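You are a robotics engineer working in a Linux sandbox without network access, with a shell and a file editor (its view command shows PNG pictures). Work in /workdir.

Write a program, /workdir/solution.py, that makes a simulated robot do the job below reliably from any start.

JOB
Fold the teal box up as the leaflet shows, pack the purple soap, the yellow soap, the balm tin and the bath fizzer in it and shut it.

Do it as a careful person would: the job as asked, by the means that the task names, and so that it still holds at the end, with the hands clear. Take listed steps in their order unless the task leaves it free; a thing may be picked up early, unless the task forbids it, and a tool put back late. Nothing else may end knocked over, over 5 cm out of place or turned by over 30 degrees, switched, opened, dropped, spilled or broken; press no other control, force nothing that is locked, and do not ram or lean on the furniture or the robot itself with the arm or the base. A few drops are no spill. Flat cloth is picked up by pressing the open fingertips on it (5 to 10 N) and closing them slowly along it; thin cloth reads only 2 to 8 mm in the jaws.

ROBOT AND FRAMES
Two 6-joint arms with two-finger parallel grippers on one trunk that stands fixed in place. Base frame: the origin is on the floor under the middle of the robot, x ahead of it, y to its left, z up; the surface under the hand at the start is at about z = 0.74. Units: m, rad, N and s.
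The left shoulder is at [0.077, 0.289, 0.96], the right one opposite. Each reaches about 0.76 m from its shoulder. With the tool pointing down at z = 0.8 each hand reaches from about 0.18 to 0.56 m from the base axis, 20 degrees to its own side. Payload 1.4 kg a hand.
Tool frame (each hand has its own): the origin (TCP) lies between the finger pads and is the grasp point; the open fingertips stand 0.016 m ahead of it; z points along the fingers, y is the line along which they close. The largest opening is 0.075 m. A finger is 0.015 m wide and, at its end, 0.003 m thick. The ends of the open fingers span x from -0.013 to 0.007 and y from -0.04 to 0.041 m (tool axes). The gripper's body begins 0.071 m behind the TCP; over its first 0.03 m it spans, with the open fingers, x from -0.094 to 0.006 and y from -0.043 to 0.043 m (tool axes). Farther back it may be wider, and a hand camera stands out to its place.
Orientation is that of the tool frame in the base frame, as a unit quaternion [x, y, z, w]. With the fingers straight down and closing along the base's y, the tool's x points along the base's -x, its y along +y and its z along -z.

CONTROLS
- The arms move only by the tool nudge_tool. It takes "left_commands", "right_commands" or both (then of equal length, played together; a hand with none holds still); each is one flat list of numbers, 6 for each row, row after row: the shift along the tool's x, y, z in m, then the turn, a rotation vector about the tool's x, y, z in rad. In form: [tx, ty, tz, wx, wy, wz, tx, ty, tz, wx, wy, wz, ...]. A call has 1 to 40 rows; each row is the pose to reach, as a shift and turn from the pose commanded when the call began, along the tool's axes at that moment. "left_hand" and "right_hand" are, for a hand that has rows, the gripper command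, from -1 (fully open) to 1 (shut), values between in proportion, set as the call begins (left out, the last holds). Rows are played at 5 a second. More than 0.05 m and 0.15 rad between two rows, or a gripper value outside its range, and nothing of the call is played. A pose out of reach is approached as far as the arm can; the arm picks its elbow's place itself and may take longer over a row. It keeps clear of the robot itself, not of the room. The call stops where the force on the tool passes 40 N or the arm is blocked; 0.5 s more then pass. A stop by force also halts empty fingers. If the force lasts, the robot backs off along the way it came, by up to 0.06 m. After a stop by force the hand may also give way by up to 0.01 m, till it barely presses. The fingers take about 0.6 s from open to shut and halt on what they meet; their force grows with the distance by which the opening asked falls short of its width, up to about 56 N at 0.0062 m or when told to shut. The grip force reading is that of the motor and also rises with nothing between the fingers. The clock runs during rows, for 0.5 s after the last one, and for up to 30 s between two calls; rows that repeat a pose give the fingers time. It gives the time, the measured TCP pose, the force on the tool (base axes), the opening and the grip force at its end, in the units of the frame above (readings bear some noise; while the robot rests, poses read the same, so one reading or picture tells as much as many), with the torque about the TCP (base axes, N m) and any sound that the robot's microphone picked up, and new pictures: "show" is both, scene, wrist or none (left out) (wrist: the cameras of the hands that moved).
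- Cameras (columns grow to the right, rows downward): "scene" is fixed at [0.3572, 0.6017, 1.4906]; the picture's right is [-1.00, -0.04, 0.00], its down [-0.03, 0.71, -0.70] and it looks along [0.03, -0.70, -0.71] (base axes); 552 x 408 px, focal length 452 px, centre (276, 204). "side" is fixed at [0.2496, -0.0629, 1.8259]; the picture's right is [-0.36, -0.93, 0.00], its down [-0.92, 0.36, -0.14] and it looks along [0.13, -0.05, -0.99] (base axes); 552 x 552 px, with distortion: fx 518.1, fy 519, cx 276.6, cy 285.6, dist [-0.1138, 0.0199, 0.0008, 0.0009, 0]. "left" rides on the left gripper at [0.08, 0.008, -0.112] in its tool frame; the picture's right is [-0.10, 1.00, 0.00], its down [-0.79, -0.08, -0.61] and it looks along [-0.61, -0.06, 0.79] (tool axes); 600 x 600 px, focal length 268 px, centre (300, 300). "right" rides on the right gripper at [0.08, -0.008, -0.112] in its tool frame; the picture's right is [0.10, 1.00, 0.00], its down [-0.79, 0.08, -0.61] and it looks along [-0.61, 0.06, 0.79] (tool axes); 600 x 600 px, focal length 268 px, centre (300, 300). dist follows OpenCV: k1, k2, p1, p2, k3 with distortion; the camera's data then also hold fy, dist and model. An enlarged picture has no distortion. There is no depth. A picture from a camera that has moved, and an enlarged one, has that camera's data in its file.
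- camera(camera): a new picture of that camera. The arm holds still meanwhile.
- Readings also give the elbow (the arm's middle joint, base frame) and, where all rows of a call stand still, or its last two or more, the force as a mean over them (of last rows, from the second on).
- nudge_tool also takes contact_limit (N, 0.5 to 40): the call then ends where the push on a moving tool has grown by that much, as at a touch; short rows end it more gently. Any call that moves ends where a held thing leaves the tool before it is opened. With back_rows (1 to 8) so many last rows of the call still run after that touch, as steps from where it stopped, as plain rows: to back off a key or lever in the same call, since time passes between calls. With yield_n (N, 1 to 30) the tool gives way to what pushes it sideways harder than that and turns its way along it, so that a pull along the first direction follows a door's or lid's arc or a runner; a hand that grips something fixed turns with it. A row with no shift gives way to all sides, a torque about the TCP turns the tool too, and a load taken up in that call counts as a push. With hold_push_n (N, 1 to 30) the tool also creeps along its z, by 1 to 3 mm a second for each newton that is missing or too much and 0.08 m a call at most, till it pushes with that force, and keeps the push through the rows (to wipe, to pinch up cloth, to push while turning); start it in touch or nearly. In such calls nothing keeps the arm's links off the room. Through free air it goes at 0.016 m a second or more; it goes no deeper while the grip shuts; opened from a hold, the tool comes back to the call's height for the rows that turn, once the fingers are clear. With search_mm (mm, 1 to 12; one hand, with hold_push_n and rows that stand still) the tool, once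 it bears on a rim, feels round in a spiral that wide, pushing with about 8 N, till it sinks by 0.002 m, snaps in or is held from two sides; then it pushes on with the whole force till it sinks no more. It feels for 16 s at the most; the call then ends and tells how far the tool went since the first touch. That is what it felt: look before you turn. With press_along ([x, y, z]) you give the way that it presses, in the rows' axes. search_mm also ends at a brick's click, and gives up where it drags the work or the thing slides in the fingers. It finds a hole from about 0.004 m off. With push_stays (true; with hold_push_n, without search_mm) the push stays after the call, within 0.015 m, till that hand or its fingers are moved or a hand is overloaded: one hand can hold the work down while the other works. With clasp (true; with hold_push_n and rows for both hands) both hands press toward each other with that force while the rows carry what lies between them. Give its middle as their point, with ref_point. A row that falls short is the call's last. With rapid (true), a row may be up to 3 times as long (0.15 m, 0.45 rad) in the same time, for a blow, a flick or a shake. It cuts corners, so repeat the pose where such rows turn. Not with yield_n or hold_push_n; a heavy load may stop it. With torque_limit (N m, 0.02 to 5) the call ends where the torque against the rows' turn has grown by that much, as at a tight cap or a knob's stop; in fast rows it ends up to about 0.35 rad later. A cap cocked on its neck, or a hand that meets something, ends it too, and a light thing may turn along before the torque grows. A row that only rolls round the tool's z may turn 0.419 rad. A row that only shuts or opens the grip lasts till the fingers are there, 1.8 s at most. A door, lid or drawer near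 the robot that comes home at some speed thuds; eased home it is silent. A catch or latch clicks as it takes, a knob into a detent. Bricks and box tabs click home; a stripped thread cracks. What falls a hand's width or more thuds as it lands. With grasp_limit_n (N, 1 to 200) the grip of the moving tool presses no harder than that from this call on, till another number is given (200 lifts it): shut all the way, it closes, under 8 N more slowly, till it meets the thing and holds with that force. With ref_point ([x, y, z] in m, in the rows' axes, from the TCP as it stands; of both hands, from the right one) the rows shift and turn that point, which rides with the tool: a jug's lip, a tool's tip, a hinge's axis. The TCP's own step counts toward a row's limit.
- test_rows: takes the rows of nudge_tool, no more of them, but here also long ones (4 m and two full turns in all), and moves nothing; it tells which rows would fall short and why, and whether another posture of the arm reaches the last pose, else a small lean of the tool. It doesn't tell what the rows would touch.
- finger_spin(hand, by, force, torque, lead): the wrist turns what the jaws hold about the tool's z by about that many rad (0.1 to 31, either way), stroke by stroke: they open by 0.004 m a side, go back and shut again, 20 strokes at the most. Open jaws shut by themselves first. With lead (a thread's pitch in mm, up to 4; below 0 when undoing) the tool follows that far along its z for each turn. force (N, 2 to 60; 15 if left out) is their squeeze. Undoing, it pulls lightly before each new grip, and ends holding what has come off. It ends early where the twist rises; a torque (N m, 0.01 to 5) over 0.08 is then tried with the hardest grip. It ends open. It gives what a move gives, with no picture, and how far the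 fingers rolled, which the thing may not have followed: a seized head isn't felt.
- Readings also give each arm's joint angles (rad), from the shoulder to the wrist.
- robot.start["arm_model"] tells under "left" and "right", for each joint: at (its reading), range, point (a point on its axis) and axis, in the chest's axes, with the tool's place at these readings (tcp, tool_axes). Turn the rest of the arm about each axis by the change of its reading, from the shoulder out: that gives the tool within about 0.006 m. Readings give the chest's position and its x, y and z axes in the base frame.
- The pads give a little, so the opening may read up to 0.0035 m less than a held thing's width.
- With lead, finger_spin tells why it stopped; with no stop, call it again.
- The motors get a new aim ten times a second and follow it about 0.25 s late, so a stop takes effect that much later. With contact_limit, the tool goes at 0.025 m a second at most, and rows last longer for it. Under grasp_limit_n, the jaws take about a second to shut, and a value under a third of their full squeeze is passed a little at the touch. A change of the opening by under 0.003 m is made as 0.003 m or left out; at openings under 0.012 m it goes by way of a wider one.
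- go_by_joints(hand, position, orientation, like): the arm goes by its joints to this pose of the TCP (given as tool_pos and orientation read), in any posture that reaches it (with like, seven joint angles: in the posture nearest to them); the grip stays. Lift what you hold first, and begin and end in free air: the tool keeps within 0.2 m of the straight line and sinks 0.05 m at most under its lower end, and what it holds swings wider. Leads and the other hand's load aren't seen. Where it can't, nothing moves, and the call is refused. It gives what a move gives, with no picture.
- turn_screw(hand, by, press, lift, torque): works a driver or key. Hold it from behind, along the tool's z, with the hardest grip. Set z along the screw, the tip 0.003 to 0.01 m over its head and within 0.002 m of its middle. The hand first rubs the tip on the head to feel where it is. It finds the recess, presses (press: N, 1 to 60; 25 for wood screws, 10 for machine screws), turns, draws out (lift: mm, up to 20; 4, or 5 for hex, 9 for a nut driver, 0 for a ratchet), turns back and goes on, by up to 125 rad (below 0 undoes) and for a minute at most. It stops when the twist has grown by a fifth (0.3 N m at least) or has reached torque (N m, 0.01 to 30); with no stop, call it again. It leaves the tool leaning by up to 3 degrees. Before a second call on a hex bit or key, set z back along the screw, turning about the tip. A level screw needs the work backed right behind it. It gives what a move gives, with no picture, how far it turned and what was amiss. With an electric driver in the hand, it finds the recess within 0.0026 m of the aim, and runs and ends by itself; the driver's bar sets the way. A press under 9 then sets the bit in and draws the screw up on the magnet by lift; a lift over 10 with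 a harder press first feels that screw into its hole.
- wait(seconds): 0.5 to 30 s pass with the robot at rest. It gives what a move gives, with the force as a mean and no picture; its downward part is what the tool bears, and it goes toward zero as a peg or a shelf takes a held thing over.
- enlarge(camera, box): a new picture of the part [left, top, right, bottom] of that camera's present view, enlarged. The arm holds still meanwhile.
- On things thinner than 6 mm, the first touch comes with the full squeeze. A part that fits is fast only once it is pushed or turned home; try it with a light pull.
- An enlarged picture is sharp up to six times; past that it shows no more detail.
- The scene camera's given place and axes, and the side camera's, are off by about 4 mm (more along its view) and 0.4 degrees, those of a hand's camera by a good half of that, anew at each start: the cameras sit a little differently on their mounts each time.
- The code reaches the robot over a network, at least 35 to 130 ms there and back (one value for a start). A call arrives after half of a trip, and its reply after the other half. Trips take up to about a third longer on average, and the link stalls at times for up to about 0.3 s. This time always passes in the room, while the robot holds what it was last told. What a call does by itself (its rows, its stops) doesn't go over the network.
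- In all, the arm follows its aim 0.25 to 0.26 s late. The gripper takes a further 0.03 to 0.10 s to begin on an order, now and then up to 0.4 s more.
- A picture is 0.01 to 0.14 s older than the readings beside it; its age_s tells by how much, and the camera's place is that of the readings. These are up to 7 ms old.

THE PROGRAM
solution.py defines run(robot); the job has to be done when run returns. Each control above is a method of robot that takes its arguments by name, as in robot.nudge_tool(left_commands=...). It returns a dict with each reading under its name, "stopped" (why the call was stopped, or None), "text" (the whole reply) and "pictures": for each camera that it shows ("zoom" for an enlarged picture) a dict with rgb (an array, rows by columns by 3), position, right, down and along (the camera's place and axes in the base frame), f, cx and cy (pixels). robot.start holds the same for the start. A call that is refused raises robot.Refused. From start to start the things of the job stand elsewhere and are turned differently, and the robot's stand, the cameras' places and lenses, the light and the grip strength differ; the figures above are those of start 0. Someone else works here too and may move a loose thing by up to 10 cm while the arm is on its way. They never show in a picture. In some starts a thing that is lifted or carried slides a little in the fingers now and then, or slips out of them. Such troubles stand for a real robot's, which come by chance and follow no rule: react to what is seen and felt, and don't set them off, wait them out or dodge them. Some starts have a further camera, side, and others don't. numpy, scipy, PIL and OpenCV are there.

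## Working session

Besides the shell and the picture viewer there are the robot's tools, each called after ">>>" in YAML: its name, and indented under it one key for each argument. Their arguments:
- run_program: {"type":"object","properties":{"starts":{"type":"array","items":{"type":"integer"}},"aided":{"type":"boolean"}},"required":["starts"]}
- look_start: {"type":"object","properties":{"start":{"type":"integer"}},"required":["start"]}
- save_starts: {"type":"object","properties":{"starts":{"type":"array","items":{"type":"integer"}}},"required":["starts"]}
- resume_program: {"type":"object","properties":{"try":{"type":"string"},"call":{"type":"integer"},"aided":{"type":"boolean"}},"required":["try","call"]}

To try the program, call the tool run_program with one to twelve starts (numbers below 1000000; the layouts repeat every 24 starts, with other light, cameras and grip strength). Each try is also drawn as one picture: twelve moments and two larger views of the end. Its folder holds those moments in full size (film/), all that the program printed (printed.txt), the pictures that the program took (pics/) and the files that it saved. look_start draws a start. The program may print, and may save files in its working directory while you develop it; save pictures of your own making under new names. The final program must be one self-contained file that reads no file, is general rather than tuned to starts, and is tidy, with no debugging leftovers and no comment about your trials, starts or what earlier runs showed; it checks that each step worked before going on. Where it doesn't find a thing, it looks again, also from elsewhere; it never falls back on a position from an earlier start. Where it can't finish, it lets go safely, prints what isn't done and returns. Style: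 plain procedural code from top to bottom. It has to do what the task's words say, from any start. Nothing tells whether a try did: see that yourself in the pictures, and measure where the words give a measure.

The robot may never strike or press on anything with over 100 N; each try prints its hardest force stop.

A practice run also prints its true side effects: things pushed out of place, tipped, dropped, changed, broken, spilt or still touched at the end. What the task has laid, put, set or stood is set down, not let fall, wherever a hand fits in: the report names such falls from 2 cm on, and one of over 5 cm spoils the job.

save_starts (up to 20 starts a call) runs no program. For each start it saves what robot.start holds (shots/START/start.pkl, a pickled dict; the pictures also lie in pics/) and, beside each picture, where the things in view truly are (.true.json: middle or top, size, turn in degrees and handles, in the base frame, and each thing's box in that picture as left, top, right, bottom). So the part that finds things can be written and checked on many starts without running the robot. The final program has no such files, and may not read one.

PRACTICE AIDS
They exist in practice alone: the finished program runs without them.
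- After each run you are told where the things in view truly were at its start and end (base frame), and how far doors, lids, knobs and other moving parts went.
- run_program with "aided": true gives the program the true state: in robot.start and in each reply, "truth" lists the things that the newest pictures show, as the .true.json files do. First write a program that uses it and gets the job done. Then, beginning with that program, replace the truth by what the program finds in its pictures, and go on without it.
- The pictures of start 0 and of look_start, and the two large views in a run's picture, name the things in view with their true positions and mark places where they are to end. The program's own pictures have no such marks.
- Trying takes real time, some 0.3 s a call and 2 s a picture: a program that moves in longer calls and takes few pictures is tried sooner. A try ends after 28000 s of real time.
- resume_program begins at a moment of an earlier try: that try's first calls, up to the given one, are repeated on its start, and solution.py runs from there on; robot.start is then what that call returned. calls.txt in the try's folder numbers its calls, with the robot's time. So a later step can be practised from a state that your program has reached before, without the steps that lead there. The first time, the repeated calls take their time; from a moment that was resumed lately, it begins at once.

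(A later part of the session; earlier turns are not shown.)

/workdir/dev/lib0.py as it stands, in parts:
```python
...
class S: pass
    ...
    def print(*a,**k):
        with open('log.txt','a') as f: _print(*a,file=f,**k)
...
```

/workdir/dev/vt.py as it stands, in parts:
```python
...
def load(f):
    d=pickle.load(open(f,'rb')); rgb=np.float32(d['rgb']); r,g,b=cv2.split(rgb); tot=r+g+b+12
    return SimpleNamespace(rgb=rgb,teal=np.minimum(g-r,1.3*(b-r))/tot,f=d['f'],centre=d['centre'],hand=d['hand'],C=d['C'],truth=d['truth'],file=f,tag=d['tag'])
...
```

```bash
cd /workdir && cat src/bb_things.py src/e_carry.py
```

```text
# ---------------------------------------------------------------- the things to pack, in pictures

def outline(length, width, radius, heights):
    """Points round a thing with rounded corners, at these heights above its foot."""
    points = []
    for angle in np.arange(7.5, 360, 15):
        way = np.array(cos_sin(angle))
        points += [[*(np.sign(way) * [length / 2 - radius, width / 2 - radius] + radius * way), z] for z in heights]
    return np.array(points)


SOAP = SimpleNamespace(width=0.042, length=0.066, flat=outline(0.0635, 0.0395, 0.004, (0.002, 0.021)))
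SOAP_ON_EDGE = outline(0.0635, 0.02, 0.003, (0.002, 0.04))
THINGS = {'purple soap': SOAP, 'yellow soap': SOAP,
          'balm tin': SimpleNamespace(width=0.043, length=None, flat=outline(0.043, 0.043, 0.0215, (0.02,))),
          'bath fizzer': SimpleNamespace(width=0.046, length=None, flat=outline(0.045, 0.045, 0.0225, (0.002, 0.023)))}
WAYS = np.array(cos_sin(np.arange(0, 360, 15)))


def colour_masks(view):
    """Where each thing's colour is in a view, and where there is bare table or card."""
    logs = np.log(view.rgb + 4)
    red, blue = logs[..., 0] - logs[..., 1], logs[..., 2] - logs[..., 1]
    green = view.rgb[..., 1]
    wood = (red > 0.1) & (red < 0.33) & (blue < -0.28) & (blue > -0.65) & (green > 30)
    card = view.teal > 0.08
    light = np.float32(wood * green + card * 1.3 * green)
    light = (cv2.blur(light, (91, 91)) + 1) / (cv2.blur(np.float32(wood | card), (91, 91)) + 0.01)
    return {'purple soap': (blue > 0.1) & (red > 0.08),
            'yellow soap': (blue < -0.78) & (green > 0.5 * light),
            'balm tin': (blue > -0.27) & (np.abs(red - 0.04) < 0.13) & (green > light),
            'bath fizzer': (red + 0.7 * blue > 0.14) & (blue > -0.3) & (blue < 0.1) & (green > 0.25 * light),
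            'label': (blue > -0.27) & (np.abs(red - 0.04) < 0.13) & (green > 0.8 * light), 'ground': wood | card}


def on_level(view, C, uv, z):
    """The point at this height that a pixel shows."""
    ray = C[:3, :3] @ [*(uv - view.centre) / view.f, 1]
    return C[:3, 3] + ray * (z - C[2, 3]) / min(ray[2], -0.01)


def fit_shape(view, C, shape, hull):
    """The place (x, y, yaw) at which the shape has this outline in the view, the misfit and a pixel's size there."""
    start = on_level(view, C, hull.mean(0), TABLE + 0.015)
    scale = (start - C[:3, 3]) @ C[:3, 2] / view.f
    target = (hull @ WAYS).max(0)

    def misses(x):
        points = shape @ turn([0, 0, x[2]]).T + [x[0], x[1], TABLE]
        return scale * ((project(view, C, points) @ WAYS).max(0) - target)

    x = min(([*start[:2], yaw] for yaw in np.arange(0, 3.1, 0.26)), key=lambda x: np.std(misses(x)))
    for _ in range(4):
        J = np.array([(misses(x + d) - misses(x)) / 1e-4 for d in 1e-4 * np.eye(3)]).T
        x = x - np.linalg.solve(J.T @ J + 1e-5 * np.eye(3), J.T @ misses(x))
    return x, np.sqrt(np.mean(misses(x) ** 2)), scale


def outlines(colour, label):
    """The outlines of the patches of a colour. A soap's far rim may look pale, so each is also given with its label."""
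    def patches(mask):
        mask = cv2.morphologyEx(np.uint8(mask), cv2.MORPH_CLOSE, np.ones((5, 5), np.uint8))
        hulls = [cv2.convexHull(c)[:, 0] for c in cv2.findContours(mask, cv2.RETR_EXTERNAL, cv2.CHAIN_APPROX_SIMPLE)[0]]
        return [np.float32(hull + 0.5) for hull in hulls if 60 < cv2.contourArea(hull) < 30000]

    hulls = patches(colour)
    for hull, white in product(hulls, patches(label)):
        if cv2.intersectConvexConvex(hull, white)[0] > 0.15 * cv2.contourArea(white):
            middle = (white.min(0) + white.max(0)) / 2
            hulls.append(np.r_[hull, middle + 1.13 * (white - middle)])
    return [hull for hull in hulls if hull.min() > 2 and hull.max() < len(colour) - 2]


def spot_things(views):
    """The best sighting of each thing that lies in full view on the table or the card."""
    best = {}
    for view in views:
        C, masks = camera_pose(view), colour_masks(view)
        for name, thing in THINGS.items():
            shapes = [thing.flat] + [SOAP_ON_EDGE] * (thing is SOAP)
            for hull, shape in product(outlines(masks[name], masks['label'] & (thing is SOAP)), shapes):
                place, misfit, scale = fit_shape(view, C, shape, hull)
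                ring = hull[(hull @ WAYS).argmax(0)] + WAYS.T * 0.007 / scale
                free = lookup(np.float32(masks['ground']), ring[None]).mean()
                doubt = misfit + 2 * scale + 0.008 * (1 - free) + 0.001 * (shape is SOAP_ON_EDGE)
                likely = misfit < 0.0023 and free > (0.75 if name == 'balm tin' else 0.55) and 0.1 < place[0] < 0.8
                if likely and doubt < best.get(name, [1])[0]:
                    best[name] = doubt, place
                    S.on_edge[name] = shape is SOAP_ON_EDGE
    return {name: place for name, (_, place) in best.items()}


# ---------------------------------------------------------------- moving the things

PAD = np.array([-0.003, 0.0, 0.009])  # the middle of a grip on a thing, in the tool frame
PARKING = {'left': [(0.33, 0.44), (0.425, 0.44), (0.51, 0.40)], 'right': [(0.33, -0.36), (0.33, -0.46), (0.41, -0.41)]}
SLOTS = {'left': [(0.031, 0.042), (0.031, -0.034)], 'right': [(-0.02, 0.042), (-0.02, -0.034)]}


def find_thing(name):
    """Look for a thing from above both sides of the table, and from elsewhere if it isn't there."""
    for R, place in ((DOWN, (0.38, 0.30, 0.97)), (Ry(-30) @ DOWN, (0.49, 0.18, 0.95)),
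                     (Rz(-60) @ DOWN, (0.32, 0.42, 0.94)), (Rz(-90) @ DOWN, (0.36, 0.15, 0.94)),
                     (Rz(40) @ Ry(-20) @ DOWN, (0.46, 0.36, 0.95)), (DOWN, (0.42, 0.12, 0.93)),
                     (DOWN, (0.30, 0.14, 0.95))):
        seen = spot_things(views_from(R, place))
        S.things.update(seen)
        if name in seen:
            return
    raise Failed(f'the {name} was not found')


def grasp(place, camera, lean, height=0.0):
    """The fingers round a thing at this place, with the camera toward `camera` degrees."""
    R = Rz(camera - 180) @ DOWN @ Ry(lean)
    return pose(R, [place[0], place[1], TABLE + 0.014 + height] - R @ PAD)


def rated_grasps(h, name, place, lean, turns):
    """The grasps at a place that are within the arm's range, as (cost, camera), the camera at these turns from its yaw."""
    others = np.array([p[:2] for n, p in S.things.items() if n != name] + [(0, 0)])
    rated = []
    for camera in np.degrees(place[2]) + np.array(turns):
        M = grasp(place, camera, lean)
        margin = min(reach_margin(h, M), reach_margin(h, shifted(M, [0, 0, 0.08])))
        ahead = apply(M, [CAMERA, BODY])[:, 0]
        room = np.linalg.norm(apply(M, [[0, 0.043, 0], [0, -0.043, 0]])[:, None, :2] - others, axis=2).min()
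        tight = max(0, 0.18 - ahead.min()) + max(0, 0.05 - room) + (h == 'right') * max(0, ahead.max() - 0.48) / 4
        if margin > 1:
            rated.append((abs(ik(h, M)[5]) + max(0, 12 - margin) + 400 * tight, camera))
    return rated


def plan_carry(name, goals, packing):
    """The handiest way to take a thing to one of these goals (hand, place), if it can be, unlike those tried before."""
    start, thing, plans = S.things[name], THINGS[name], []
    grips = [(thing.width, (0, 180) if thing.length else range(0, 360, 15))]
    if thing.length and not packing:
        grips.append((thing.length, (90, 270)))
    for (h, goal), lean in product(goals, (0, -15, -30) if packing else (0, -15, 15, -30, 30, -42)):
        ends = rated_grasps(h, name, goal, lean, range(0, 360, 180 if packing else 30))
        for (width, turns), (toll, last) in product(grips, sorted(ends)[:1]):
            for cost, camera in rated_grasps(h, name, start, lean, turns):
                R = grasp(start, camera, lean)[:3, :3]
                cost += sum(5 for earlier in S.tried if np.linalg.norm(rotvec(earlier.T @ R)) < 0.2)
                plans.append(SimpleNamespace(cost=cost + toll + 0.1 * abs(lean) + 8 * (width > thing.width), hand=h,
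                                             goal=goal, lean=lean, width=width, first=camera, last=last, yaw=start[2]))
    for plan in sorted(plans, key=lambda p: p.cost)[:60]:
        path = [grasp(start, plan.first, plan.lean, z) for z in (0.07, 0)] + [grasp(plan.goal, plan.last, plan.lean, z) for z in (0, 0.08)]
        if reachable(plan.hand, [shifted(M, [-0.01, 0, 0]) for M in path]):
            S.tried.append(path[0][:3, :3])
            return plan


def look_at(h, name):
    """Measure a thing from where the hand hovers, or else search for it. Tells how far it is from where it was."""
    place = S.things[name]
    seen = spot_things(take_views([h]))
    S.things.update(seen)
    if name not in seen:
        LOG('!!UNSEEN', name)
        rise([h], 0.1)
        find_thing(name)
        return np.inf
    return np.linalg.norm(seen[name][:2] - place[:2])


def lay_flat(h, M):
    """Grip a soap that stands on its edge at this pose, and tip it onto its face."""
    move({h: M}, step=0.02)
    move({}, {h: SHUT}, linger=3, grasp_limit_n=15)
    tipped = max((M @ pose(Rx(angle), PAD - Rx(angle) @ PAD) for angle in (45, -45)), key=lambda T: reach_margin(h, T))
    move({h: tipped}, step=0.02)
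    move({}, {h: 0.045}, linger=2, grasp_limit_n=200)
    move({h: shifted(tipped, -0.06 * tipped[:3, 2])}, step=0.015)


def pick_up(name, plan):
    """Look at the thing from close by and grip it. Gives the direction of the camera."""
    h, camera = plan.hand, plan.first
    for height, slack in ((0.07, 0.015), (0.042, 0.008)):
        move({h: grasp(S.things[name], camera, plan.lean, height)}, {h: OPEN}, by_joints=True, linger=1)
        shift = look_at(h, name)
        turned = (np.degrees(S.things[name][2] - plan.yaw) + 90) % 180 - 90 if THINGS[name].length else 0
        if shift > slack or abs(turned) > 15:
            raise Failed(f'the {name} is not where it was seen')
        camera = plan.first + turned
    if S.on_edge[name]:
        lay_flat(h, grasp(S.things[name], camera, plan.lean, 0.018))
        raise Failed(f'the {name} stood on its edge')
    move({h: grasp(S.things[name], camera, plan.lean, 0.026)}, step=0.02)
    settle({h: grasp(S.things[name], camera, plan.lean, 0.026)}, (OPEN - plan.width) / 6)
    move({h: grasp(S.things[name], camera, plan.lean)}, step=0.02, linger=1)
    LOG('round', name, apply(where(h), PAD), felt(h).round(1))
    if apply(where(h), PAD)[2] > TABLE + 0.021:
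        raise Failed(f'the fingers did not come down round the {name}')
    move({}, {h: SHUT}, linger=3, grasp_limit_n=15)
    LOG('gripped', name, S.things[name], vars(plan), jaws(h))
    if abs(jaws(h) - plan.width) > 0.006:
        raise Failed(f'the {name} is not between the fingers')
    return camera


def carry(name, plan, gate=None):
    """Carry a thing low over the table and set it down at its goal.

    A gate is the way into the box: a point outside it, a point inside it and the height between them."""
    first = pick_up(name, plan)
    h, goal, lean, last = plan.hand, plan.goal, plan.lean, plan.last
    start, steps = S.things[name], np.linspace(0, 1, 9)
    places = start[:2] + steps[:, None] * ((gate[0] if gate else goal)[:2] - start[:2])
    change = ik(h, grasp(goal, last, lean)) - ik(h, grasp(start, first, lean))
    last += 360 * round((first - last + SIGN[h] * np.degrees(change[5] - change[0])) / 360)  # the way that the wrist can turn
    crowded = any(np.linalg.norm(places - p[:2], axis=1).min() < 0.08 for n, p in S.things.items() if n != name)
    path = [grasp(p, first + t * (last - first), lean, 0.034 if crowded else 0.014) for p, t in zip(places, steps)]
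    if gate:
        path += [grasp(p, last, lean, gate[2]) for p in (gate[0], gate[0], gate[1], goal)]
    move({h: path}, step=0.025)
    move({h: grasp(goal, last, lean, 0.002 if gate else -0.001)}, step=0.012, linger=1)
    LOG('down', name, jaws(h), apply(where(h), PAD), felt(h).round(1))
    move({}, {h: plan.width + 0.011}, linger=1, grasp_limit_n=200)
    move({h: grasp(goal, last, lean, 0.08)}, step=0.025)
    S.things[name], S.tried = goal, []
    move({}, {h: OPEN}, linger=1)
    off = look_at(h, name)
    LOG('lies', name, off)


def room_at(place, name):
    """How far a place is from the other things."""
    return min([np.linalg.norm(p[:2] - place[:2]) for n, p in S.things.items() if n != name] + [1])


def parked(name):
    return min(np.linalg.norm(S.things[name][:2] - place) for h in HANDS for place in PARKING[h]) < 0.03


def park(name):
    """Move a thing to the side, out of the way of the box."""
    if name not in S.things:
        find_thing(name)
    if parked(name):
        return
    move({h: aside(h) for h in HANDS}, {h: OPEN for h in HANDS}, by_joints=True)
    goals = [(h, np.array([*max(PARKING[h], key=lambda p: min(0.088, room_at(p, name))), 0.0])) for h in HANDS]
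    plan = plan_carry(name, [(h, goal) for h, goal in goals if room_at(goal, name) > 0.06 and SIGN[h] * S.things[name][1] > -0.08], False)
    if not plan:
        del S.things[name]
        raise Failed(f'the {name} is out of reach')
    carry(name, plan)
    go_home()
    if not parked(name):
        raise Failed(f'the {name} could not be moved aside')


def packed(name):
    x, y, _ = apply(np.linalg.inv(box_frame()), [*S.things[name][:2], TABLE])
    return abs(x) < 0.05 and abs(y) < 0.065


def pack(name):
    """Put a thing in a free quarter of the box: over the front wall from the right, between the ears from the left."""
    place_box(TURNED_PLACE, 0.025)
    if name not in S.things:
        find_thing(name)
    if packed(name):
        return
    B, h = box_frame(), 'left' if S.things[name][1] > S.place[1] else 'right'
    x, y = max(SLOTS[h] + SLOTS[OTHER[h]], key=lambda p: min(0.045, room_at(apply(B, [*p, 0]), name)))
    lane, height = (0, 0.036) if h == 'left' else (y, 0.05)
    move({OTHER[h]: aside(OTHER[h])}, by_joints=True)
    plan = plan_carry(name, [(h, np.array([*apply(B, [x, y, 0])[:2], S.place[2] + np.pi / 2]))], True)
    if plan:
        carry(name, plan, (apply(B, [0.125 * SIGN[h], lane, 0]), apply(B, [x, lane, 0]), height))
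    else:
        park(name)
    if not packed(name):
        raise Failed(f'the {name} is not in the box')
```

```bash
cd /workdir && cat src/f_lid.py src/g_run.py; ls dev; cat dev/m.sh dev/b.sh dev/full.sh dev/f.sh; cat dev/geo.py
```

```text
# ---------------------------------------------------------------- the lid

# For each flap of the lid: where the box has to lie; the flap's width, the place along its crease and the direction of the
# left hand's camera, for creasing and for folding; where the right hand holds the lid, how far and how long the flap is
# folded; and the least angle at which it must stay. The wings have to pass the sides by themselves; the tuck keeps some spring.
LID_FLAPS = {
    'right wing': SimpleNamespace(place=TURNED_PLACE + [-0.011, 0, 0], crease=(0.034, -0.2, 90), edge=(0.034, -0.21, 270),
                                  fold=(spot(0.15, 0.055, TURNED @ Rx(28) @ Rz(120) @ DOWN), 166, 5), least=86),
    'left wing': SimpleNamespace(place=TURNED_PLACE + [0.006, -0.005, 0], crease=(0.034, 0.22, 90), edge=(0.034, 0.22, 90),
                                 fold=(spot(0.155, -0.053, TURNED @ Rx(28) @ Rz(30) @ DOWN), 166, 5), least=86),
    'tuck': SimpleNamespace(place=TURNED_PLACE, crease=(0.035, 0, 180), edge=(0.035, 0, 180),
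                            fold=(spot(0.165, 0, TURNED @ Rx(25) @ DOWN), 114, 0.5), least=45)}
TUCK_GAP = 0.034  # the right hand's opening while it works on the lid


def fold_flap(name):
    flap = LID_FLAPS[name]
    place_box(flap.place, 0.016, name, about=0.2)
    if S.folds[name] < 10:
        crease(name, *flap.crease)
        place_box(flap.place, 0.016, name, about=0.2)
    move({'right': aside('right'), 'left': pose(Rz(flap.edge[2] - 180) @ DOWN, (0.38, 0.18, 0.9))}, {'left': 0.026}, by_joints=True)
    fold_over('left', name, *flap.edge, *flap.fold)
    move({'right': aside('right')}, by_joints=True)
    if S.folds[name] < flap.least:
        raise Failed(f'the {name} does not stay in')


def crease_back():
    """Lift the lid by its tuck to break the back wall's crease. A pull keeps the lid's own crease straight."""
    place_box(TURNED_PLACE, 0.02, 'tuck', 'back', 'lid')
    if S.folds['back'] > 13:
        return
    hold = spot(0.066, 0.012, TURNED @ Rx(10) @ Rz(-12) @ DOWN)
    move({'right': pin('right', hold, 0.06)}, {'right': SHUT}, by_joints=True)
    grip_wall(28, 'left', 'tuck', 0, 180, 35)
    S.folds.update(back=0, lid=0)
    F, grip = hinge('back'), on_wall('left', 'tuck', 0, 180, 35)

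    def swung(angle, pull=0):
        tip = apply(F @ pose(Rx(angle), 0) @ np.linalg.inv(F), apply(grip, TIP))
        R = turn(np.radians(0.65 * angle) * F[:3, 0]) @ grip[:3, :3]
        return pressing('left', pose(R, tip - R @ TIP), F[:3, :3] @ [0, *polar(pull, angle + 14)])

    move({'right': [pin('right', hold, 0.012), pin('right', hold), pin('right', hold, 0, 24)]}, step=0.015)
    move({'left': [swung(angle, pull) for angle, pull in ((8, 3), (18, 8), (30, 10), (42, 10), (55, 7))]}, step=0.012)
    LOG('lifted', TRUE('left', *LID), felt('left').round(1))
    pause(2.5)
    move({'left': [swung(45, 2), swung(30), swung(18)]}, step=0.02)
    move({'right': [pin('right', hold), pin('right', hold, 0.07)]}, step=0.015)
    move({}, {'left': 0.05}, linger=2, grasp_limit_n=200)
    move({'left': shifted(aimed('left'), [0, 0, 0.06])})
    S.folds.update(back=18, tuck=50)
    find_box('back', 'lid')
    ALL('back')
    if S.folds['back'] < 13:
        raise Failed('the back wall could not be creased')


def behind(lean, place, force=(0, 0)):
    """The left hand's aim at the back crease of the turned box."""
    return at_hinge('left', hinge('back'), 180, lean, place, 0, force)


def push_lid_over():
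    """Lift the lid that lies back, and the back wall with it, and push on until the lid's crease gives."""
    move({'left': [behind(lean, (y, z), (-n, 0)) for lean, y, z, n in (
        (60, 0.125, 0.05, 0), (60, 0.09, 0.075, 0.5), (58, 0.05, 0.087, 1), (52, 0.02, 0.088, 1.2),
        (45, -0.005, 0.086, 1.5))]}, step=0.013)
    push_along('left', [behind(lean, (y, z)) for lean, y, z in (
        (40, -0.018, 0.082), (36, -0.028, 0.078), (36, -0.038, 0.075), (36, -0.046, 0.072))], 8)
    move({'left': behind(36, (in_hinge('left', hinge('back'))[0] - 0.002, 0.069), (-0.5, -2))}, step=0.01)


def push_back_wall():
    """Under a lid that is creased already, push on the wall itself; else the wings would come down on the ears."""
    move({'left': [behind(lean, (y, z), (-n, 0)) for lean, y, z, n in (
        (60, 0.06, 0.02, 0), (50, 0.025, 0.031, 0.5), (45, 0.008, 0.037, 1.5), (40, 0, 0.038, 3))]}, step=0.013, linger=1)
    move({'left': [behind(36, (-0.004, 0.05), (-2.5, 0)), behind(36, (-0.012, 0.052), (-1, -2))]}, step=0.008, linger=1)


def raise_lid():
    """Get under the lid and stand the back wall up, with the right hand as a stop in front."""
    move({'left': behind(45, (0.23, 0.13)), 'right': front(35, (0.008, 0.07))}, {h: SHUT for h in HANDS}, by_joints=True)
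    move({'left': [behind(60, place) for place in ((0.235, 0.03), (0.2, 0.012), (0.16, 0.015))],
          'right': [front(35, (0.008, 0.012)), front(35, (0.008, 0)), front(35, (0.008, 0), force=(0, -20))]}, step=0.02)
    if S.folds['back'] + S.folds['lid'] > 70:
        push_back_wall()
    else:
        push_lid_over()
    move({'right': [front(35, (0.008, 0.002)), front(25, (0.035, 0.02)), front(15, (0.035, 0.07))]}, step=0.02)
    move({'right': front(15, (0.04, 0.13))}, {'right': TUCK_GAP})
    S.folds.update(back=90, lid=55, tuck=50)
    look('right', 'lid')
    LOG('raised', S.place, S.folds['lid'], TRUE('left', *LID), in_hinge('left', hinge('back')), felt('left').round(1))
    if not 25 < S.folds['lid'] < 75:
        raise Failed('the lid does not lean over the box')


def tuck_in():
    """With the left hand as a stop behind the box, lead the tuck in behind the inner wall."""
    def on_tuck(tilt, slope, clear=0.0, force=0.0):
        """The outer fingertip on the tuck, the lid `tilt` degrees above level and the tuck `slope` degrees below."""
        corner = [-0.153, 0.044 + clear] + polar(0.143, tilt)
        lean = np.degrees(np.arcsin((polar(0.023, tilt + slope)[1] + HALF) / (TUCK_GAP + 0.002))) - tilt + 9
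        return front(lean, corner + polar(0.023, -slope) + polar(HALF, 90 - slope), TUCK_GAP / 2, (-force, 0))

    move({'right': [on_tuck(32, 22, 0.06), on_tuck(46, 8, 0.02), on_tuck(46, 8, 0.004)]}, step=0.02)
    move({'right': [on_tuck(40, 16), on_tuck(33, 27), on_tuck(26, 42, 0, 0.5)]}, step=0.01)
    TELL_LID('taken')
    move({'left': [behind(30, (0, 0.075)), behind(20, (0.025, 0.055)), behind(10, (0.02, 0.012)), behind(8, (0.006, 0.008))]},
         step=0.015)
    settle({'left': behind(8, (0.006, 0.008))})
    move({'left': [behind(8, (0.006, 0)), behind(8, (0.006, 0), (0, -20))]}, step=0.012)
    for tilt, slope in ((25, 52), (25, 66), (23, 80), (20, 88), (17, 92), (14, 94)):
        push_along('right', [on_tuck(tilt, slope, 0, 1)], 5.5, 0.008)
        TELL_LID((tilt, slope))
        if np.linalg.norm(felt('right')[:2]) > 8:
            raise Failed('the tuck does not give')
    gap = TUCK_GAP + 0.006
    move({'right': [front(lean, (y, 0.051), gap / 2, (-n, -1)) for lean, y, n in ((26, -0.017, 3), (16, -0.012, 1.5), (6, -0.006, 0))]},
         {'right': gap}, step=0.01, linger=1)
    TELL_LID('handed')
    press_lid()
    move({'left': [behind(8, (0.009, 0.002)), behind(8, (0.03, 0.03)), behind(15, (0.09, 0.1))]}, step=0.015)


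def on_lid(height):
    """The right hand's inner fingertip over the lid's front edge."""
    return leading(jaws('right'), 12, (-0.026, height))


def press_lid():
    """Press the lid's front edge down, and keep it there while its creases settle. Tells whether it went all the way."""
    move({'right': on_lid(0.051)}, step=0.008)
    push_along('right', [on_lid(z) for z in (0.047, 0.045, 0.043, 0.043)], 10, 0.005)
    TELL_LID('down')
    down = np.linalg.norm(felt('right')) < 8
    pause(8)
    move({'right': on_lid(0.11)}, step=0.015)
    return down


def measure_lid():
    """Tell from above whether the lid lies back, stands or is down. Gives the angle by which it is open."""
    views = views_from(DOWN, (0.30, 0.2, 0.95))
    states = [{**S.folds, 'back': back, 'lid': lid, 'tuck': tuck} for back, lid, tuck in
              ((14, 6, 50), (30, 15, 50), (50, 28, 50), (52, 49, 55), (89, 78, 94), (89, 91, 90))]
    S.folds = max(states, key=lambda folds: cover(views, folds))
    LOG('state', [round(cover(views, f)) for f in states])
    find_box(*(['lid'] if S.folds['back'] > 80 else ['back', 'lid']))
    ALL('lid')
    return 180 - S.folds['back'] - S.folds['lid']


def shut_box():
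    if measure_lid() > 30:
        place_box(TURNED_PLACE, 0.03, 'back', 'lid')
        raise_lid()
        tuck_in()
        if measure_lid() > 30:
            raise Failed('the lid springs open')
    move({'left': aside('left')}, {'right': 0.05}, by_joints=True)
    move({'right': on_lid(0.13)}, by_joints=True)
    if not press_lid() or measure_lid() > 5:
        raise Failed('the lid does not stay shut')


# ---------------------------------------------------------------- the job

def clear_table():
    """Move the things aside and the blank to where both hands see it well, and calibrate anew there."""
    persist(find_blank, 0)
    for name in sorted(THINGS, key=lambda n: -abs(S.things.get(n, [0, 1])[1])):
        persist(park, name, tries=8)
    CHECK('cleared')
    persist(place_box, FLAT_PLACE, 0.02)
    persist(find_blank, 0.06)
    CHECK('placed')


def fold_tray():
    for step in (crease_side, fold_side, fold_ears):
        for h in HANDS:
            persist(step, h, tries=6)
        CHECK(step.__name__)
    for step in (crease_front, crease_top, lock_front):
        persist(step)
        CHECK(step.__name__)


def pack_things():
    for name in sorted(THINGS, key=lambda n: abs(S.things[n][1])):
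        persist(pack, name, tries=8)
    S.things = {}
    CHECK('packed')


def shut_lid():
    for name in LID_FLAPS:
        persist(fold_flap, name, tries=7)
    CHECK('flaps')
    persist(crease_back)
    CHECK('back')
    persist(shut_box)


def run(robot):
    begin(robot)
    stages = {'making room': clear_table, 'folding the box up': fold_tray, 'packing the things': pack_things,
              'shutting the box': shut_lid}
    for done, stage in enumerate(stages.values()):
        try:
            stage()
        except Failed as failure:
            back_off()
            print(f'Stopped because {failure}. Not done: {", ".join(list(stages)[done:])}.')
            return
    print('The box is folded, packed and shut.')
b.sh
cal.pkl
d_fold_iron.bak
dry.py
dryall.py
e1.py
e10.py
e2.py
e3.py
e4.py
e5.py
e6.py
e7.py
e8.py
e9.py
ed.py
f.sh
final.py
final_v1.py
flakes.py
full.sh
geo.py
harness.py
l.sh
layouts.py
leaf.pkl
leaf.py
lib0.py
lk.py
m.sh
main.py
mc.py
s.sh
sheet.py
src_v1
src_v2
t1.py
t10.py
t2.py
t3.py
t4.py
t5.py
t6.py
t7.py
t8.py
t9.py
vis0.py
vt.py
x.sh
#!/bin/bash
# m.sh  (main on stdin)
cat > /workdir/dev/main.py; cat /workdir/src/*.py /workdir/dev/harness.py /workdir/dev/main.py > /workdir/solution.py; python3 -m py_compile /workdir/solution.py && python3 -m pyflakes /workdir/solution.py 2>/dev/null | grep undefined
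#!/bin/bash
cat /workdir/src/*.py /workdir/dev/harness.py /workdir/dev/main.py > /workdir/solution.py; python3 -m py_compile /workdir/solution.py && python3 -m pyflakes /workdir/solution.py 2>/dev/null | grep undefined; true
#!/bin/bash
/workdir/dev/m.sh <<'EOT'
def main(robot):
    START(robot)
    _run_stages()
def _run_stages():
    clear_table(); fold_tray(); pack_things(); shut_lid(); ALL('end'); LOG('DONE')
EOT
true
#!/bin/bash
/workdir/dev/l.sh | grep "##\|!!\| end \|DONE\|Failed:\|Error" | grep -v "LOOK True\|heard: click" | sed 's|/workdir/runs/||' | cut -c1-${1:-170}
import sys, pickle, glob
exec(''.join(open(f).read() for f in sorted(glob.glob('/workdir/src/*.py'))))
np.set_printoptions(precision=4, suppress=True, linewidth=200)
from scipy.spatial.distance import cdist
def LOG(*a): pass
def nominal(place):
    S.calibration={h:np.zeros(15) for h in HANDS}; S.place=np.array(place); S.folds={n:0.0 for n in PANELS}
def seg(a,b,r,n=6): return [(*(np.array(a)+t*(np.array(b)-np.array(a))),r) for t in np.linspace(0,1,n)]
_HB={}
def hand_balls(M,gap=0.0):
    if gap not in _HB:
        L=[]
        for y in (-0.038,0,0.038):
            for z in (-0.076,-0.1): L+=seg((-0.089,y,z),(0.001,y,z),0.006,5)
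        L+=seg((-0.044,0,-0.125),(-0.044,0,-0.2),0.034,4)
        L+=seg((0,0,-0.1),(0.08,0,-0.118),0.008,5)+[(0.085,0,-0.118,0.018)]
        for s in (1,-1):
            L+=seg((0.004,s*(gap/2+0.001),0.014),(0.002,s*(gap/2+0.022),-0.066),0.003,7)+seg((-0.003,s*(gap/2+0.001),0.014),(-0.088,s*(gap/2+0.022),-0.066),0.003,9)
            L+=seg((0.002,s*(gap/2+0.022),-0.066),(-0.088,s*(gap/2+0.022),-0.066),0.004,5)
        _HB[gap]=np.array(L)
    L=_HB[gap].copy(); L[:,:3]=apply(M,L[:,:3]); return L
def body_clear(h,M,gap=0.0):
    b=balls(h,M,gap)[15:]; d=np.maximum(0,np.c_[b[:,0]-0.14,np.abs(b[:,2]-0.89)-0.03]); return (np.linalg.norm(d,axis=1)-b[:,3]).min()
def balls(h,M,gap=0.0):
    q=ik(h,M); s=SIGN[h]; A=turn([0,0,-s*q[0]]); o=np.array([0.06,0.3*s,0.96])
    a=[q[1],q[1]+q[2]-BEND,q[1]+q[2]+q[3]]; d=[A@[np.sin(t),0,np.cos(t)] for t in a]
    p0=o+A@[0.02,0,0]; p1=p0+UPPER*d[0]; p2=p1+FORE*d[1]; p3=p2+WRIST*d[2]
    fwd=A@[-np.cos(a[2]),0,np.sin(a[2])]; lat=A@[0,1,0]
    L=seg(p0,p1,0.04)+seg(p1,p2,0.035,9)+seg(p2-0.02*lat,p2+0.02*lat,0.036,3)+seg(p3,p3+0.075*fwd,0.034,4)+seg(p2,p3+0.04*fwd,0.025,4)
    return np.r_[np.array(L),hand_balls(M,gap)]
def clearance(ML,MR,gl=0.0,gr=0.0):
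    a,b=balls('left',ML,gl),balls('right',MR,gr); D=cdist(a[:,:3],b[:,:3])-a[:,3:]-b[:,3]
    return D.min()
def wall_clear(M,gap=0.0,names=('front','inner','left side','right side','left back ear','right back ear')):
    P=panel_poses(S.place,S.folds); pts=np.concatenate([apply(P[n],PANELS[n].rim) for n in names]); b=hand_balls(M,gap)
    return (cdist(pts,b[:,:3])-b[:,3]).min()
def tray():
    S.folds.update({'front':90,'top':90,'inner':90,**{h+e:90 for h in HANDS for e in (' side',' front ear',' back ear')}})
```

```bash
cd /workdir && cat dev/harness.py dev/main.py dev/ed.py; cat dev/final.py; ls runs | tail -30; ls runs/144_start71 | head -100 | tr '\n' ' '; nproc
```

```text
import pickle, os, traceback
np.set_printoptions(precision=4, suppress=True, linewidth=200)
def LOG(*a):
    with open('log.txt','a') as f: print('%.0f'%S.reply['t'],*[round(float(x),3) if isinstance(x,(float,np.floating)) else x for x in a],file=f)
class Spy:
    def __init__(s,r,n=0): s.r=r; s.n=n; s.start=r.start; s.Refused=r.Refused; s.truth={}; s.take(r.start)
    def take(s,r):
        if 'truth' in r: s.fresh={('tuck' if 'flap' in t['name'] else t['name'].replace('teal box ','').replace('teal ','').replace('lid wing','wing')):t for t in r['truth']}; s.truth.update(s.fresh)
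    def __getattr__(s,k):
        def f(**kw):
            r=getattr(s.r,k)(**kw); s.n+=1; s.take(r)
            if k in('nudge_tool','wait'):
                if r['stopped'] or 'out of reach' in r['text']:
                    LOG('!!STOP',s.n,r['stopped'],[l[-110:] for l in r['text'].split('\n') if 'reach' in l]); S.stops=getattr(S,'stops',0)+1
                    if S.stops>getattr(S,'max_stops',8): raise RuntimeError('stops')
                for l in r['text'].split('\n'):
                    if any(w in l.lower() for w in('sound','click','thud','crack','heard','leant')): LOG('!!',l[:150])
            return r
        return f
def TRUE(cam,*names):
    if not S.robot.truth: return None
    S.robot.camera(camera=cam); f=S.robot.fresh
    return ' '.join('%s=%s'%(''.join(w[0] for w in n.split()) if ' ' in n else n,f[n].get('now',f[n].get('centre')) if n in f else '?') for n in names)
def ALL(tag=''):
    if not S.robot.truth: return
    t={}
    for c in ('left','right','scene'): S.robot.camera(camera=c); t.update(S.robot.fresh)
    LOG(tag,' '.join('%s=%s'%(''.join(w[0] for w in n.split()) if ' ' in n else n,v['now']) for n,v in sorted(t.items()) if 'now' in v and abs(v['now'])>0.5),[t['box'][k] for k in('centre','yaw','tilt')] if 'box' in t else '')
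def SNAP(tag,cams=('scene',),half=90,at=(0,0,0.04)):
    for c in cams:
        if c in HANDS: im=S.robot.camera(camera=c)['pictures'][c]['rgb']
        else:
            p=S.robot.start['pictures'].get(c) or S.fixed.get(c)
            if p is None: continue
            d=apply(box_frame(),at)-p['position']; z=d@p['along']; u,v=p['cx']+p['f']*(d@p['right'])/z,p['cy']+p['f']*(d@p['down'])/z
            im=S.robot.enlarge(camera=c,box=[int(max(0,u-half)),int(max(0,v-half*.74)),int(min(552,u+half)),int(min(408 if c=='scene' else 552,v+half*.74))])['pictures']['zoom']['rgb']
        S.snaps=getattr(S,'snaps',0)+1
        cv2.imwrite('snap%02d_%s_%s.png'%(S.snaps,tag,c[:2]),im[...,::-1])
def CHECK(name):
    pickle.dump(({k:v for k,v in vars(S).items() if k not in('robot','reply','snaps')},S.robot.n,S.robot.truth),open('ck_'+name+'.pkl','wb')); LOG('== checkpoint',name,'call',S.robot.n)
def START(robot,ck=None):
    begin(Spy(robot)); S.fixed={c:{k:v for k,v in p.items() if k!='rgb'} for c,p in robot.start['pictures'].items()}
    if ck:
        d,n,t=pickle.load(open('/workdir/runs/'+ck+'.pkl','rb')); vars(S).update(d); S.robot.n=n; S.robot.truth={**t,**S.robot.truth}
_run = run
def run(robot):
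    try: main(robot)
    except Exception: LOG(traceback.format_exc()[-900:])
def ZOOM(h,tag,point,half=30):
    p=S.robot.camera(camera=h)['pictures'][h]; d=apply(reading(h),point)-p['position']; z=d@p['along']; u,v=p['cx']+p['f']*(d@p['right'])/z,p['cy']+p['f']*(d@p['down'])/z
    im=S.robot.enlarge(camera=h,box=[int(u-half),int(v-half),int(u+half),int(v+half)])['pictures']['zoom']['rgb']
    S.snaps=getattr(S,'snaps',0)+1; cv2.imwrite('snap%02d_%s.png'%(S.snaps,tag),im[...,::-1])
_play = play_rows
def play_rows(rows, gap, options):
    for h, r in rows.items():
        q = np.array(r); over = np.maximum(JOINT_LOW - q, q - JOINT_HIGH).max(0)
        if over.max() > -0.02: LOG('!!LIMIT', h, 'joint', int(over.argmax()) + 1, round(float(np.degrees(over.max())), 1), 'call', S.robot.n + 1, traceback.extract_stack()[-3].name)
    _play(rows, gap, options)
_locate = locate
def locate(views, hinges=()):
    import copy
    before = copy.deepcopy({k: v for k, v in vars(S).items() if k not in ('robot', 'reply')})
    raw = copy.deepcopy(views)
    ok = _locate(views, hinges)
    a = agreement(views) if ok else 0
    if not ok or a < 0.975 or sum(v.matches for v in views) < 80:
        LOG('!!LOOK', ok, a, [v.matches for v in views], 'call', S.robot.n)
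        if not ok: pickle.dump((before, raw, hinges), open('look%d.pkl' % S.robot.n, 'wb'))
    return ok

FRONT = ('front wall', 'wall top', 'inner wall')
LID = ('back wall', 'lid', 'tuck', 'left wing', 'right wing')
def TELL(tag):
    LOG(tag, jaws('right'), TRUE('right', *FRONT, 'left side', 'right side', 'left front ear', 'right front ear'), in_hinge('right', hinge('front'), -jaws('right') / 2 - 0.002), felt('right').round(1))
def TELL_LID(tag):
    LOG(tag, TRUE('left', 'back wall', 'lid', 'tuck'), in_hinge('right', hinge('front'), 0.017), felt('right').round(1))
def AUTO(robot):
    import glob
    r=robot.start; best=[]
    for f in glob.glob('/workdir/runs/*/log.txt'):
        if int(f.split('/')[-2][:3])<91: continue
        for l in open(f):
            w=l.split()
            if '== checkpoint' in l and abs(float(w[0])-r['t'])<2:
                ck=f.split('/')[-2]+'/ck_'+w[3]; d=pickle.load(open('/workdir/runs/'+ck+'.pkl','rb'))[0]
                best.append((np.linalg.norm(d['at']-np.r_[r['left_tool_pos'],r['right_tool_pos']]) if 'at' in d else 1e-3+sum(np.linalg.norm(d['command'][h][:3,3]-r[h+'_tool_pos']) for h in HANDS),ck))
    START(robot,min(best)[1]); LOG('## from',sorted(best)[:3])
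_CHECK=CHECK
def CHECK(name):
    S.at=np.r_[S.reply['left_tool_pos'],S.reply['right_tool_pos']]; _CHECK(name)
_spot_things = spot_things
def DUMP(views, tag=''):
    if not S.robot.truth: return
    for v in views:
        S.dumps = getattr(S, 'dumps', 0) + 1
        pickle.dump(dict(rgb=np.float16(v.rgb), C=camera_pose(v), f=v.f, centre=v.centre, hand=v.hand, tag=tag, balance=S.balance,
                         truth={n: S.robot.truth[n] for n in list(THINGS) + ['box'] if n in S.robot.truth}), open('view%03d.pkl' % S.dumps, 'wb'))
def spot_things(views, *a):
    DUMP(views)
    return _spot_things(views, *a)
_mv = make_view
def make_view(h, picture):
    v = _mv(h, picture)
    if getattr(S,'tag',None):
        S.tv = getattr(S,'tv',0)+1
        pickle.dump(dict(tag=S.tag, hand=h, picture=picture, reading=reading(h), way=S.way[h], aim=S.aim[h], truth=S.robot.truth), open('tv%03d.pkl'%S.tv,'wb'))
    return v
def extra(middle):
    rng=np.random.default_rng(int(1000*abs(middle)))
    n=0
    while n<14:
        R=Ry(-rng.uniform(0,20))@Rx(-rng.uniform(-10,45))@Rz(rng.choice([0,0,-90,rng.uniform(-110,20)]))@DOWN; p=(rng.uniform(0.3,0.42),rng.uniform(0.14,0.18),rng.uniform(0.8,0.93))
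        if min(reach_margin(h,shifted(own_side(h,pose(R,p)),[0,middle,0])) for h in HANDS)>12 and body_margin(pose(R,p))>10:
            views_from(R,p,middle); n+=1
def main(robot):
    START(robot)
    S.tag='a'; persist(find_blank, 0); S.tag=None
    for name in sorted(THINGS, key=lambda n: -abs(S.things.get(n, [0, 1])[1])):
        persist(park, name, tries=8)
    persist(place_box, FLAT_PLACE, 0.02)
    S.tag='b'; persist(find_blank, 0.06); extra(0.06); S.tag=None
    persist(place_box, FLAT_PLACE*[1,-0.5,1], 0.02)
    S.tag='c'; persist(find_blank, 0); extra(0); S.tag=None
def sub(f,a,b):
    p='/workdir/src/'+f; s=open(p).read(); assert s.count(a)==1,(f,a[:60],s.count(a)); open(p,'w').write(s.replace(a,b))
def cut(f,a,b,new):
    p='/workdir/src/'+f; s=open(p).read(); i=s.index(a); j=s.index(b,i) if b else len(s); open(p,'w').write(s[:i]+new+s[j:])
import re,glob,sys
s=''.join(open(f).read() for f in sorted(glob.glob('/workdir/src/*.py')))
s='\n'.join(l for l in s.split('\n') if not re.match(r'\s*(LOG|ALL|TELL|TELL_LID|SNAP|CHECK)\(',l))
s=s.replace("        except Failed as failure:\n            if failures","        except Failed:\n            if failures").replace("    off = look_at(h, name)","    look_at(h, name)")
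s=re.sub(r'\n{4,}','\n\n\n',s)
open(sys.argv[1] if len(sys.argv)>1 else '/workdir/solution.py','w').write(s)
compile(s,'solution','exec')
print(len(s.split('\n')),'lines; longest',max(map(len,s.split('\n'))))
140_start38
140_start39
140_start40
140_start41
140_start42
140_start43
140_start44
140_start45
140_start46
140_start47
141_start36
141_start47
141_start71
141_start72
141_start73
141_start74
141_start75
141_start76
141_start77
141_start78
141_start79
141_start80
142_start74
143_start74
144_start71
144_start72
144_start74
144_start76
144_start78
144_start79
calls.txt film film.png log.txt pics printed.txt solution.py tv001.pkl tv002.pkl tv003.pkl tv004.pkl tv005.pkl tv006.pkl tv007.pkl tv008.pkl tv009.pkl tv010.pkl tv011.pkl tv012.pkl tv013.pkl tv014.pkl tv015.pkl tv016.pkl tv017.pkl tv018.pkl tv019.pkl tv020.pkl tv021.pkl tv022.pkl tv023.pkl tv024.pkl tv025.pkl tv026.pkl tv027.pkl tv028.pkl tv029.pkl tv030.pkl tv031.pkl tv032.pkl tv033.pkl tv034.pkl tv035.pkl tv036.pkl tv037.pkl tv038.pkl tv039.pkl tv040.pkl tv041.pkl tv042.pkl tv043.pkl tv044.pkl tv045.pkl tv046.pkl tv047.pkl tv048.pkl tv049.pkl tv050.pkl tv051.pkl tv052.pkl tv053.pkl tv054.pkl tv055.pkl tv056.pkl tv057.pkl tv058.pkl tv059.pkl tv060.pkl tv061.pkl tv062.pkl tv063.pkl tv064.pkl tv065.pkl tv066.pkl tv067.pkl tv068.pkl tv069.pkl tv070.pkl tv071.pkl tv072.pkl tv073.pkl tv074.pkl tv075.pkl tv076.pkl tv077.pkl tv078.pkl tv079.pkl tv080.pkl tv081.pkl tv082.pkl tv083.pkl tv084.pkl tv085.pkl tv086.pkl tv087.pkl tv088.pkl tv089.pkl tv090.pkl tv091.pkl tv092.pkl tv093.pkl 2
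```

```bash
cd /workdir && for s in 71 72 74 76 78 79; do echo $s $(ls runs/144_start$s/tv*.pkl | wc -l); grep -a "calibrated\|FAILED" runs/144_start$s/log.txt | cut -c1-150; done; python3 - <<'E'
import pickle
d=pickle.load(open('/workdir/runs/144_start72/tv020.pkl','rb'))
print(d.keys(), d['tag']); 
for k,v in d['truth'].items(): print(k,{a:b for a,b in v.items() if a not in('box','name')})
print({k:v for k,v in d['picture'].items() if k!='rgb'})
E
```

```text
71 152
21 calibrated [0.3977 0.1418 0.1027] 0.98 20.0
21 calibrated [0.5392 0.1298 3.1171] 0.997 32.0
21 !!FAILED find_blank [] the flat box was not found
50 calibrated [0.4093 0.1312 0.1998] 0.971 11.5
50 calibrated [0.5401 0.1298 3.1221] 0.997 31.5
50 !!FAILED find_blank [] the flat box was not found
79 calibrated [0.4021 0.1344 0.0787] 0.989 19.5
79 calibrated [0.5386 0.1313 3.124 ] 0.996 31.5
79 !!FAILED find_blank [] the flat box was not found
108 calibrated [ 0.3953  0.1382 -0.0491] 1.0 132.0
227 calibrated [0.3832 0.0749 0.042 ] 1.0 151.5
326 calibrated [ 0.3816 -0.0431  0.0594] 1.0 146.5
72 104
22 calibrated [ 0.392   0.0132 -0.3612] 1.0 143.0
162 calibrated [ 0.3851  0.0768 -0.041 ] 1.0 153.5
266 calibrated [ 0.3772 -0.0462 -0.0073] 1.0 152.5
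74 104
22 calibrated [ 0.3299  0.0291 -0.0593] 1.0 156.5
151 calibrated [0.3881 0.0863 0.0096] 1.0 159.0
241 calibrated [ 0.3839 -0.0235  0.0642] 1.0 154.0
76 104
21 calibrated [ 0.456  -0.0549 -0.1967] 1.0 151.5
31 !!FAILED park ['bath fizzer'] the bath fizzer is not where it was seen
43 !!FAILED park ['bath fizzer'] the bath fizzer is not where it was seen
196 calibrated [0.3774 0.0886 0.0307] 1.0 146.5
296 calibrated [ 0.3778 -0.0433 -0.0158] 1.0 145.5
78 104
22 calibrated [ 0.4394 -0.0047 -0.07  ] 1.0 156.0
94 !!FAILED park ['balm tin'] the balm tin is not where it was seen
172 calibrated [ 0.3799  0.0799 -0.0022] 1.0 151.0
271 calibrated [ 0.3781 -0.0422 -0.0249] 1.0 141.0
79 104
21 calibrated [ 0.3362 -0.0199 -0.5516] 1.0 147.5
160 calibrated [0.3851 0.08   0.0128] 1.0 152.5
261 calibrated [ 0.3767 -0.0457  0.0029] 1.0 151.0
dict_keys(['tag', 'hand', 'picture', 'reading', 'way', 'aim', 'truth']) b
box {'centre': [0.386, 0.075, 0.742], 'size': [0.183, 0.153, 0.003], 'yaw': -92.0, 'tilt': 0, 'foot_top_z': [0.74, 0.743]}
purple soap {'centre': [0.429, 0.437, 0.751], 'size': [0.066, 0.042, 0.022], 'yaw': -149.0, 'tilt': 0, 'foot_top_z': [0.74, 0.762]}
inside {'top': [0.388, 0.075, 0.743], 'size': [0.156, 0.116], 'yaw': -92.0}
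yellow soap {'centre': [0.336, -0.464, 0.751], 'size': [0.066, 0.042, 0.022], 'yaw': 149.0, 'tilt': 0, 'foot_top_z': [0.74, 0.762]}
balm tin {'centre': [0.339, 0.438, 0.75], 'size': [0.043, 0.043, 0.02], 'yaw': -141.0, 'tilt': 0, 'foot_top_z': [0.74, 0.76]}
bath fizzer {'centre': [0.334, -0.364, 0.752], 'size': [0.046, 0.046, 0.024], 'yaw': 68.0, 'tilt': 0, 'foot_top_z': [0.74, 0.764]}
right side {'centre': [0.382, -0.038, 0.741], 'moves': 'turns', 'axis': [-1.0, 0.04, 0.0], 'pivot': [0.383, -0.017, 0.742], 'now': 0.0, 'shut_open': [90.0, 0.0]}
right back ear {'centre': [0.479, -0.042, 0.742], 'handles': [[0.497, -0.039, 0.742]], 'moves': 'turns', 'axis': [-0.04, -1.0, 0.0], 'pivot': [0.455, -0.042, 0.741], 'now': 0.1, 'shut_open': [90.0, 0.0]}
right front ear {'centre': [0.281, -0.034, 0.742], 'handles': [[0.261, -0.029, 0.742]], 'moves': 'turns', 'axis': [0.04, 1.0, 0.0], 'pivot': [0.308, -0.036, 0.742], 'now': 0.0, 'shut_open': [90.0, 0.0]}
left front ear {'centre': [0.291, 0.192, 0.742], 'handles': [[0.27, 0.184, 0.742]], 'moves': 'turns', 'axis': [0.04, 1.0, 0.0], 'pivot': [0.318, 0.191, 0.742], 'now': 0.0, 'shut_open': [90.0, 0.0]}
wall top {'centre': [0.263, 0.08, 0.742], 'moves': 'turns', 'axis': [0.04, 1.0, 0.0], 'pivot': [0.267, 0.08, 0.742], 'now': -0.0, 'shut_open': [90.0, 0.0]}
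right wing {'centre': [0.576, -0.037, 0.742], 'handles': [[0.585, -0.048, 0.742]], 'moves': 'turns', 'axis': [-1.0, 0.04, 0.0], 'pivot': [0.574, -0.02, 0.742], 'now': 0.0, 'shut_open': [90.0, 0.0]}
inner wall {'centre': [0.239, 0.081, 0.742], 'handles': [[0.226, 0.081, 0.742]], 'moves': 'turns', 'axis': [0.04, 1.0, 0.0], 'pivot': [0.26, 0.08, 0.742], 'now': -0.0, 'shut_open': [90.0, 0.0]}
front wall {'centre': [0.288, 0.079, 0.742], 'moves': 'turns', 'axis': [0.04, 1.0, 0.0], 'pivot': [0.31, 0.078, 0.742], 'now': 0.0, 'shut_open': [90.0, 0.0]}
back wall {'centre': [0.485, 0.071, 0.742], 'moves': 'turns', 'axis': [-0.04, -1.0, 0.0], 'pivot': [0.463, 0.071, 0.742], 'now': -0.0, 'shut_open': [90.0, 0.0]}
left side {'centre': [0.391, 0.188, 0.742], 'moves': 'turns', 'axis': [1.0, -0.04, 0.0], 'pivot': [0.39, 0.166, 0.742], 'now': -0.0, 'shut_open': [90.0, 0.0]}
left back ear {'centre': [0.489, 0.183, 0.742], 'handles': [[0.506, 0.174, 0.742]], 'moves': 'turns', 'axis': [-0.04, -1.0, 0.0], 'pivot': [0.464, 0.185, 0.742], 'now': 0.1, 'shut_open': [90.0, 0.0]}
lid {'centre': [0.573, -0.058, 0.741], 'moves': 'turns', 'axis': [-0.36, -0.93, 0.0], 'pivot': [0.506, -0.033, 0.741], 'now': 0.0, 'shut_open': [90.0, 0.0]}
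tuck {'centre': [0.655, -0.09, 0.741], 'handles': [[0.665, -0.093, 0.741]], 'moves': 'turns', 'axis': [-0.36, -0.93, 0.0], 'pivot': [0.639, -0.084, 0.741], 'now': 0.0, 'shut_open': [90.0, 0.0]}
leaflet {'centre': [0.741, -0.377, 0.873], 'size': [0.42, 0.193, 0.265], 'yaw': -107.0, 'tilt': 0, 'foot_top_z': [0.74, 1.005]}
left wing {'centre': [0.612, 0.037, 0.741], 'handles': [[0.625, 0.044, 0.741]], 'moves': 'turns', 'axis': [0.93, -0.36, 0.0], 'pivot': [0.604, 0.023, 0.741], 'now': 0.0, 'shut_open': [90.0, 0.0]}
{'position': array([ 0.1884, -0.083 ,  0.9683]), 'right': array([-0.1423,  0.9897, -0.0155]), 'down': array([0.7729, 0.1209, 0.6229]), 'along': array([ 0.6184,  0.0766, -0.7821]), 'f': 268.4, 'cx': 300.0, 'cy': 300.0, 'age_s': 0.132}
```

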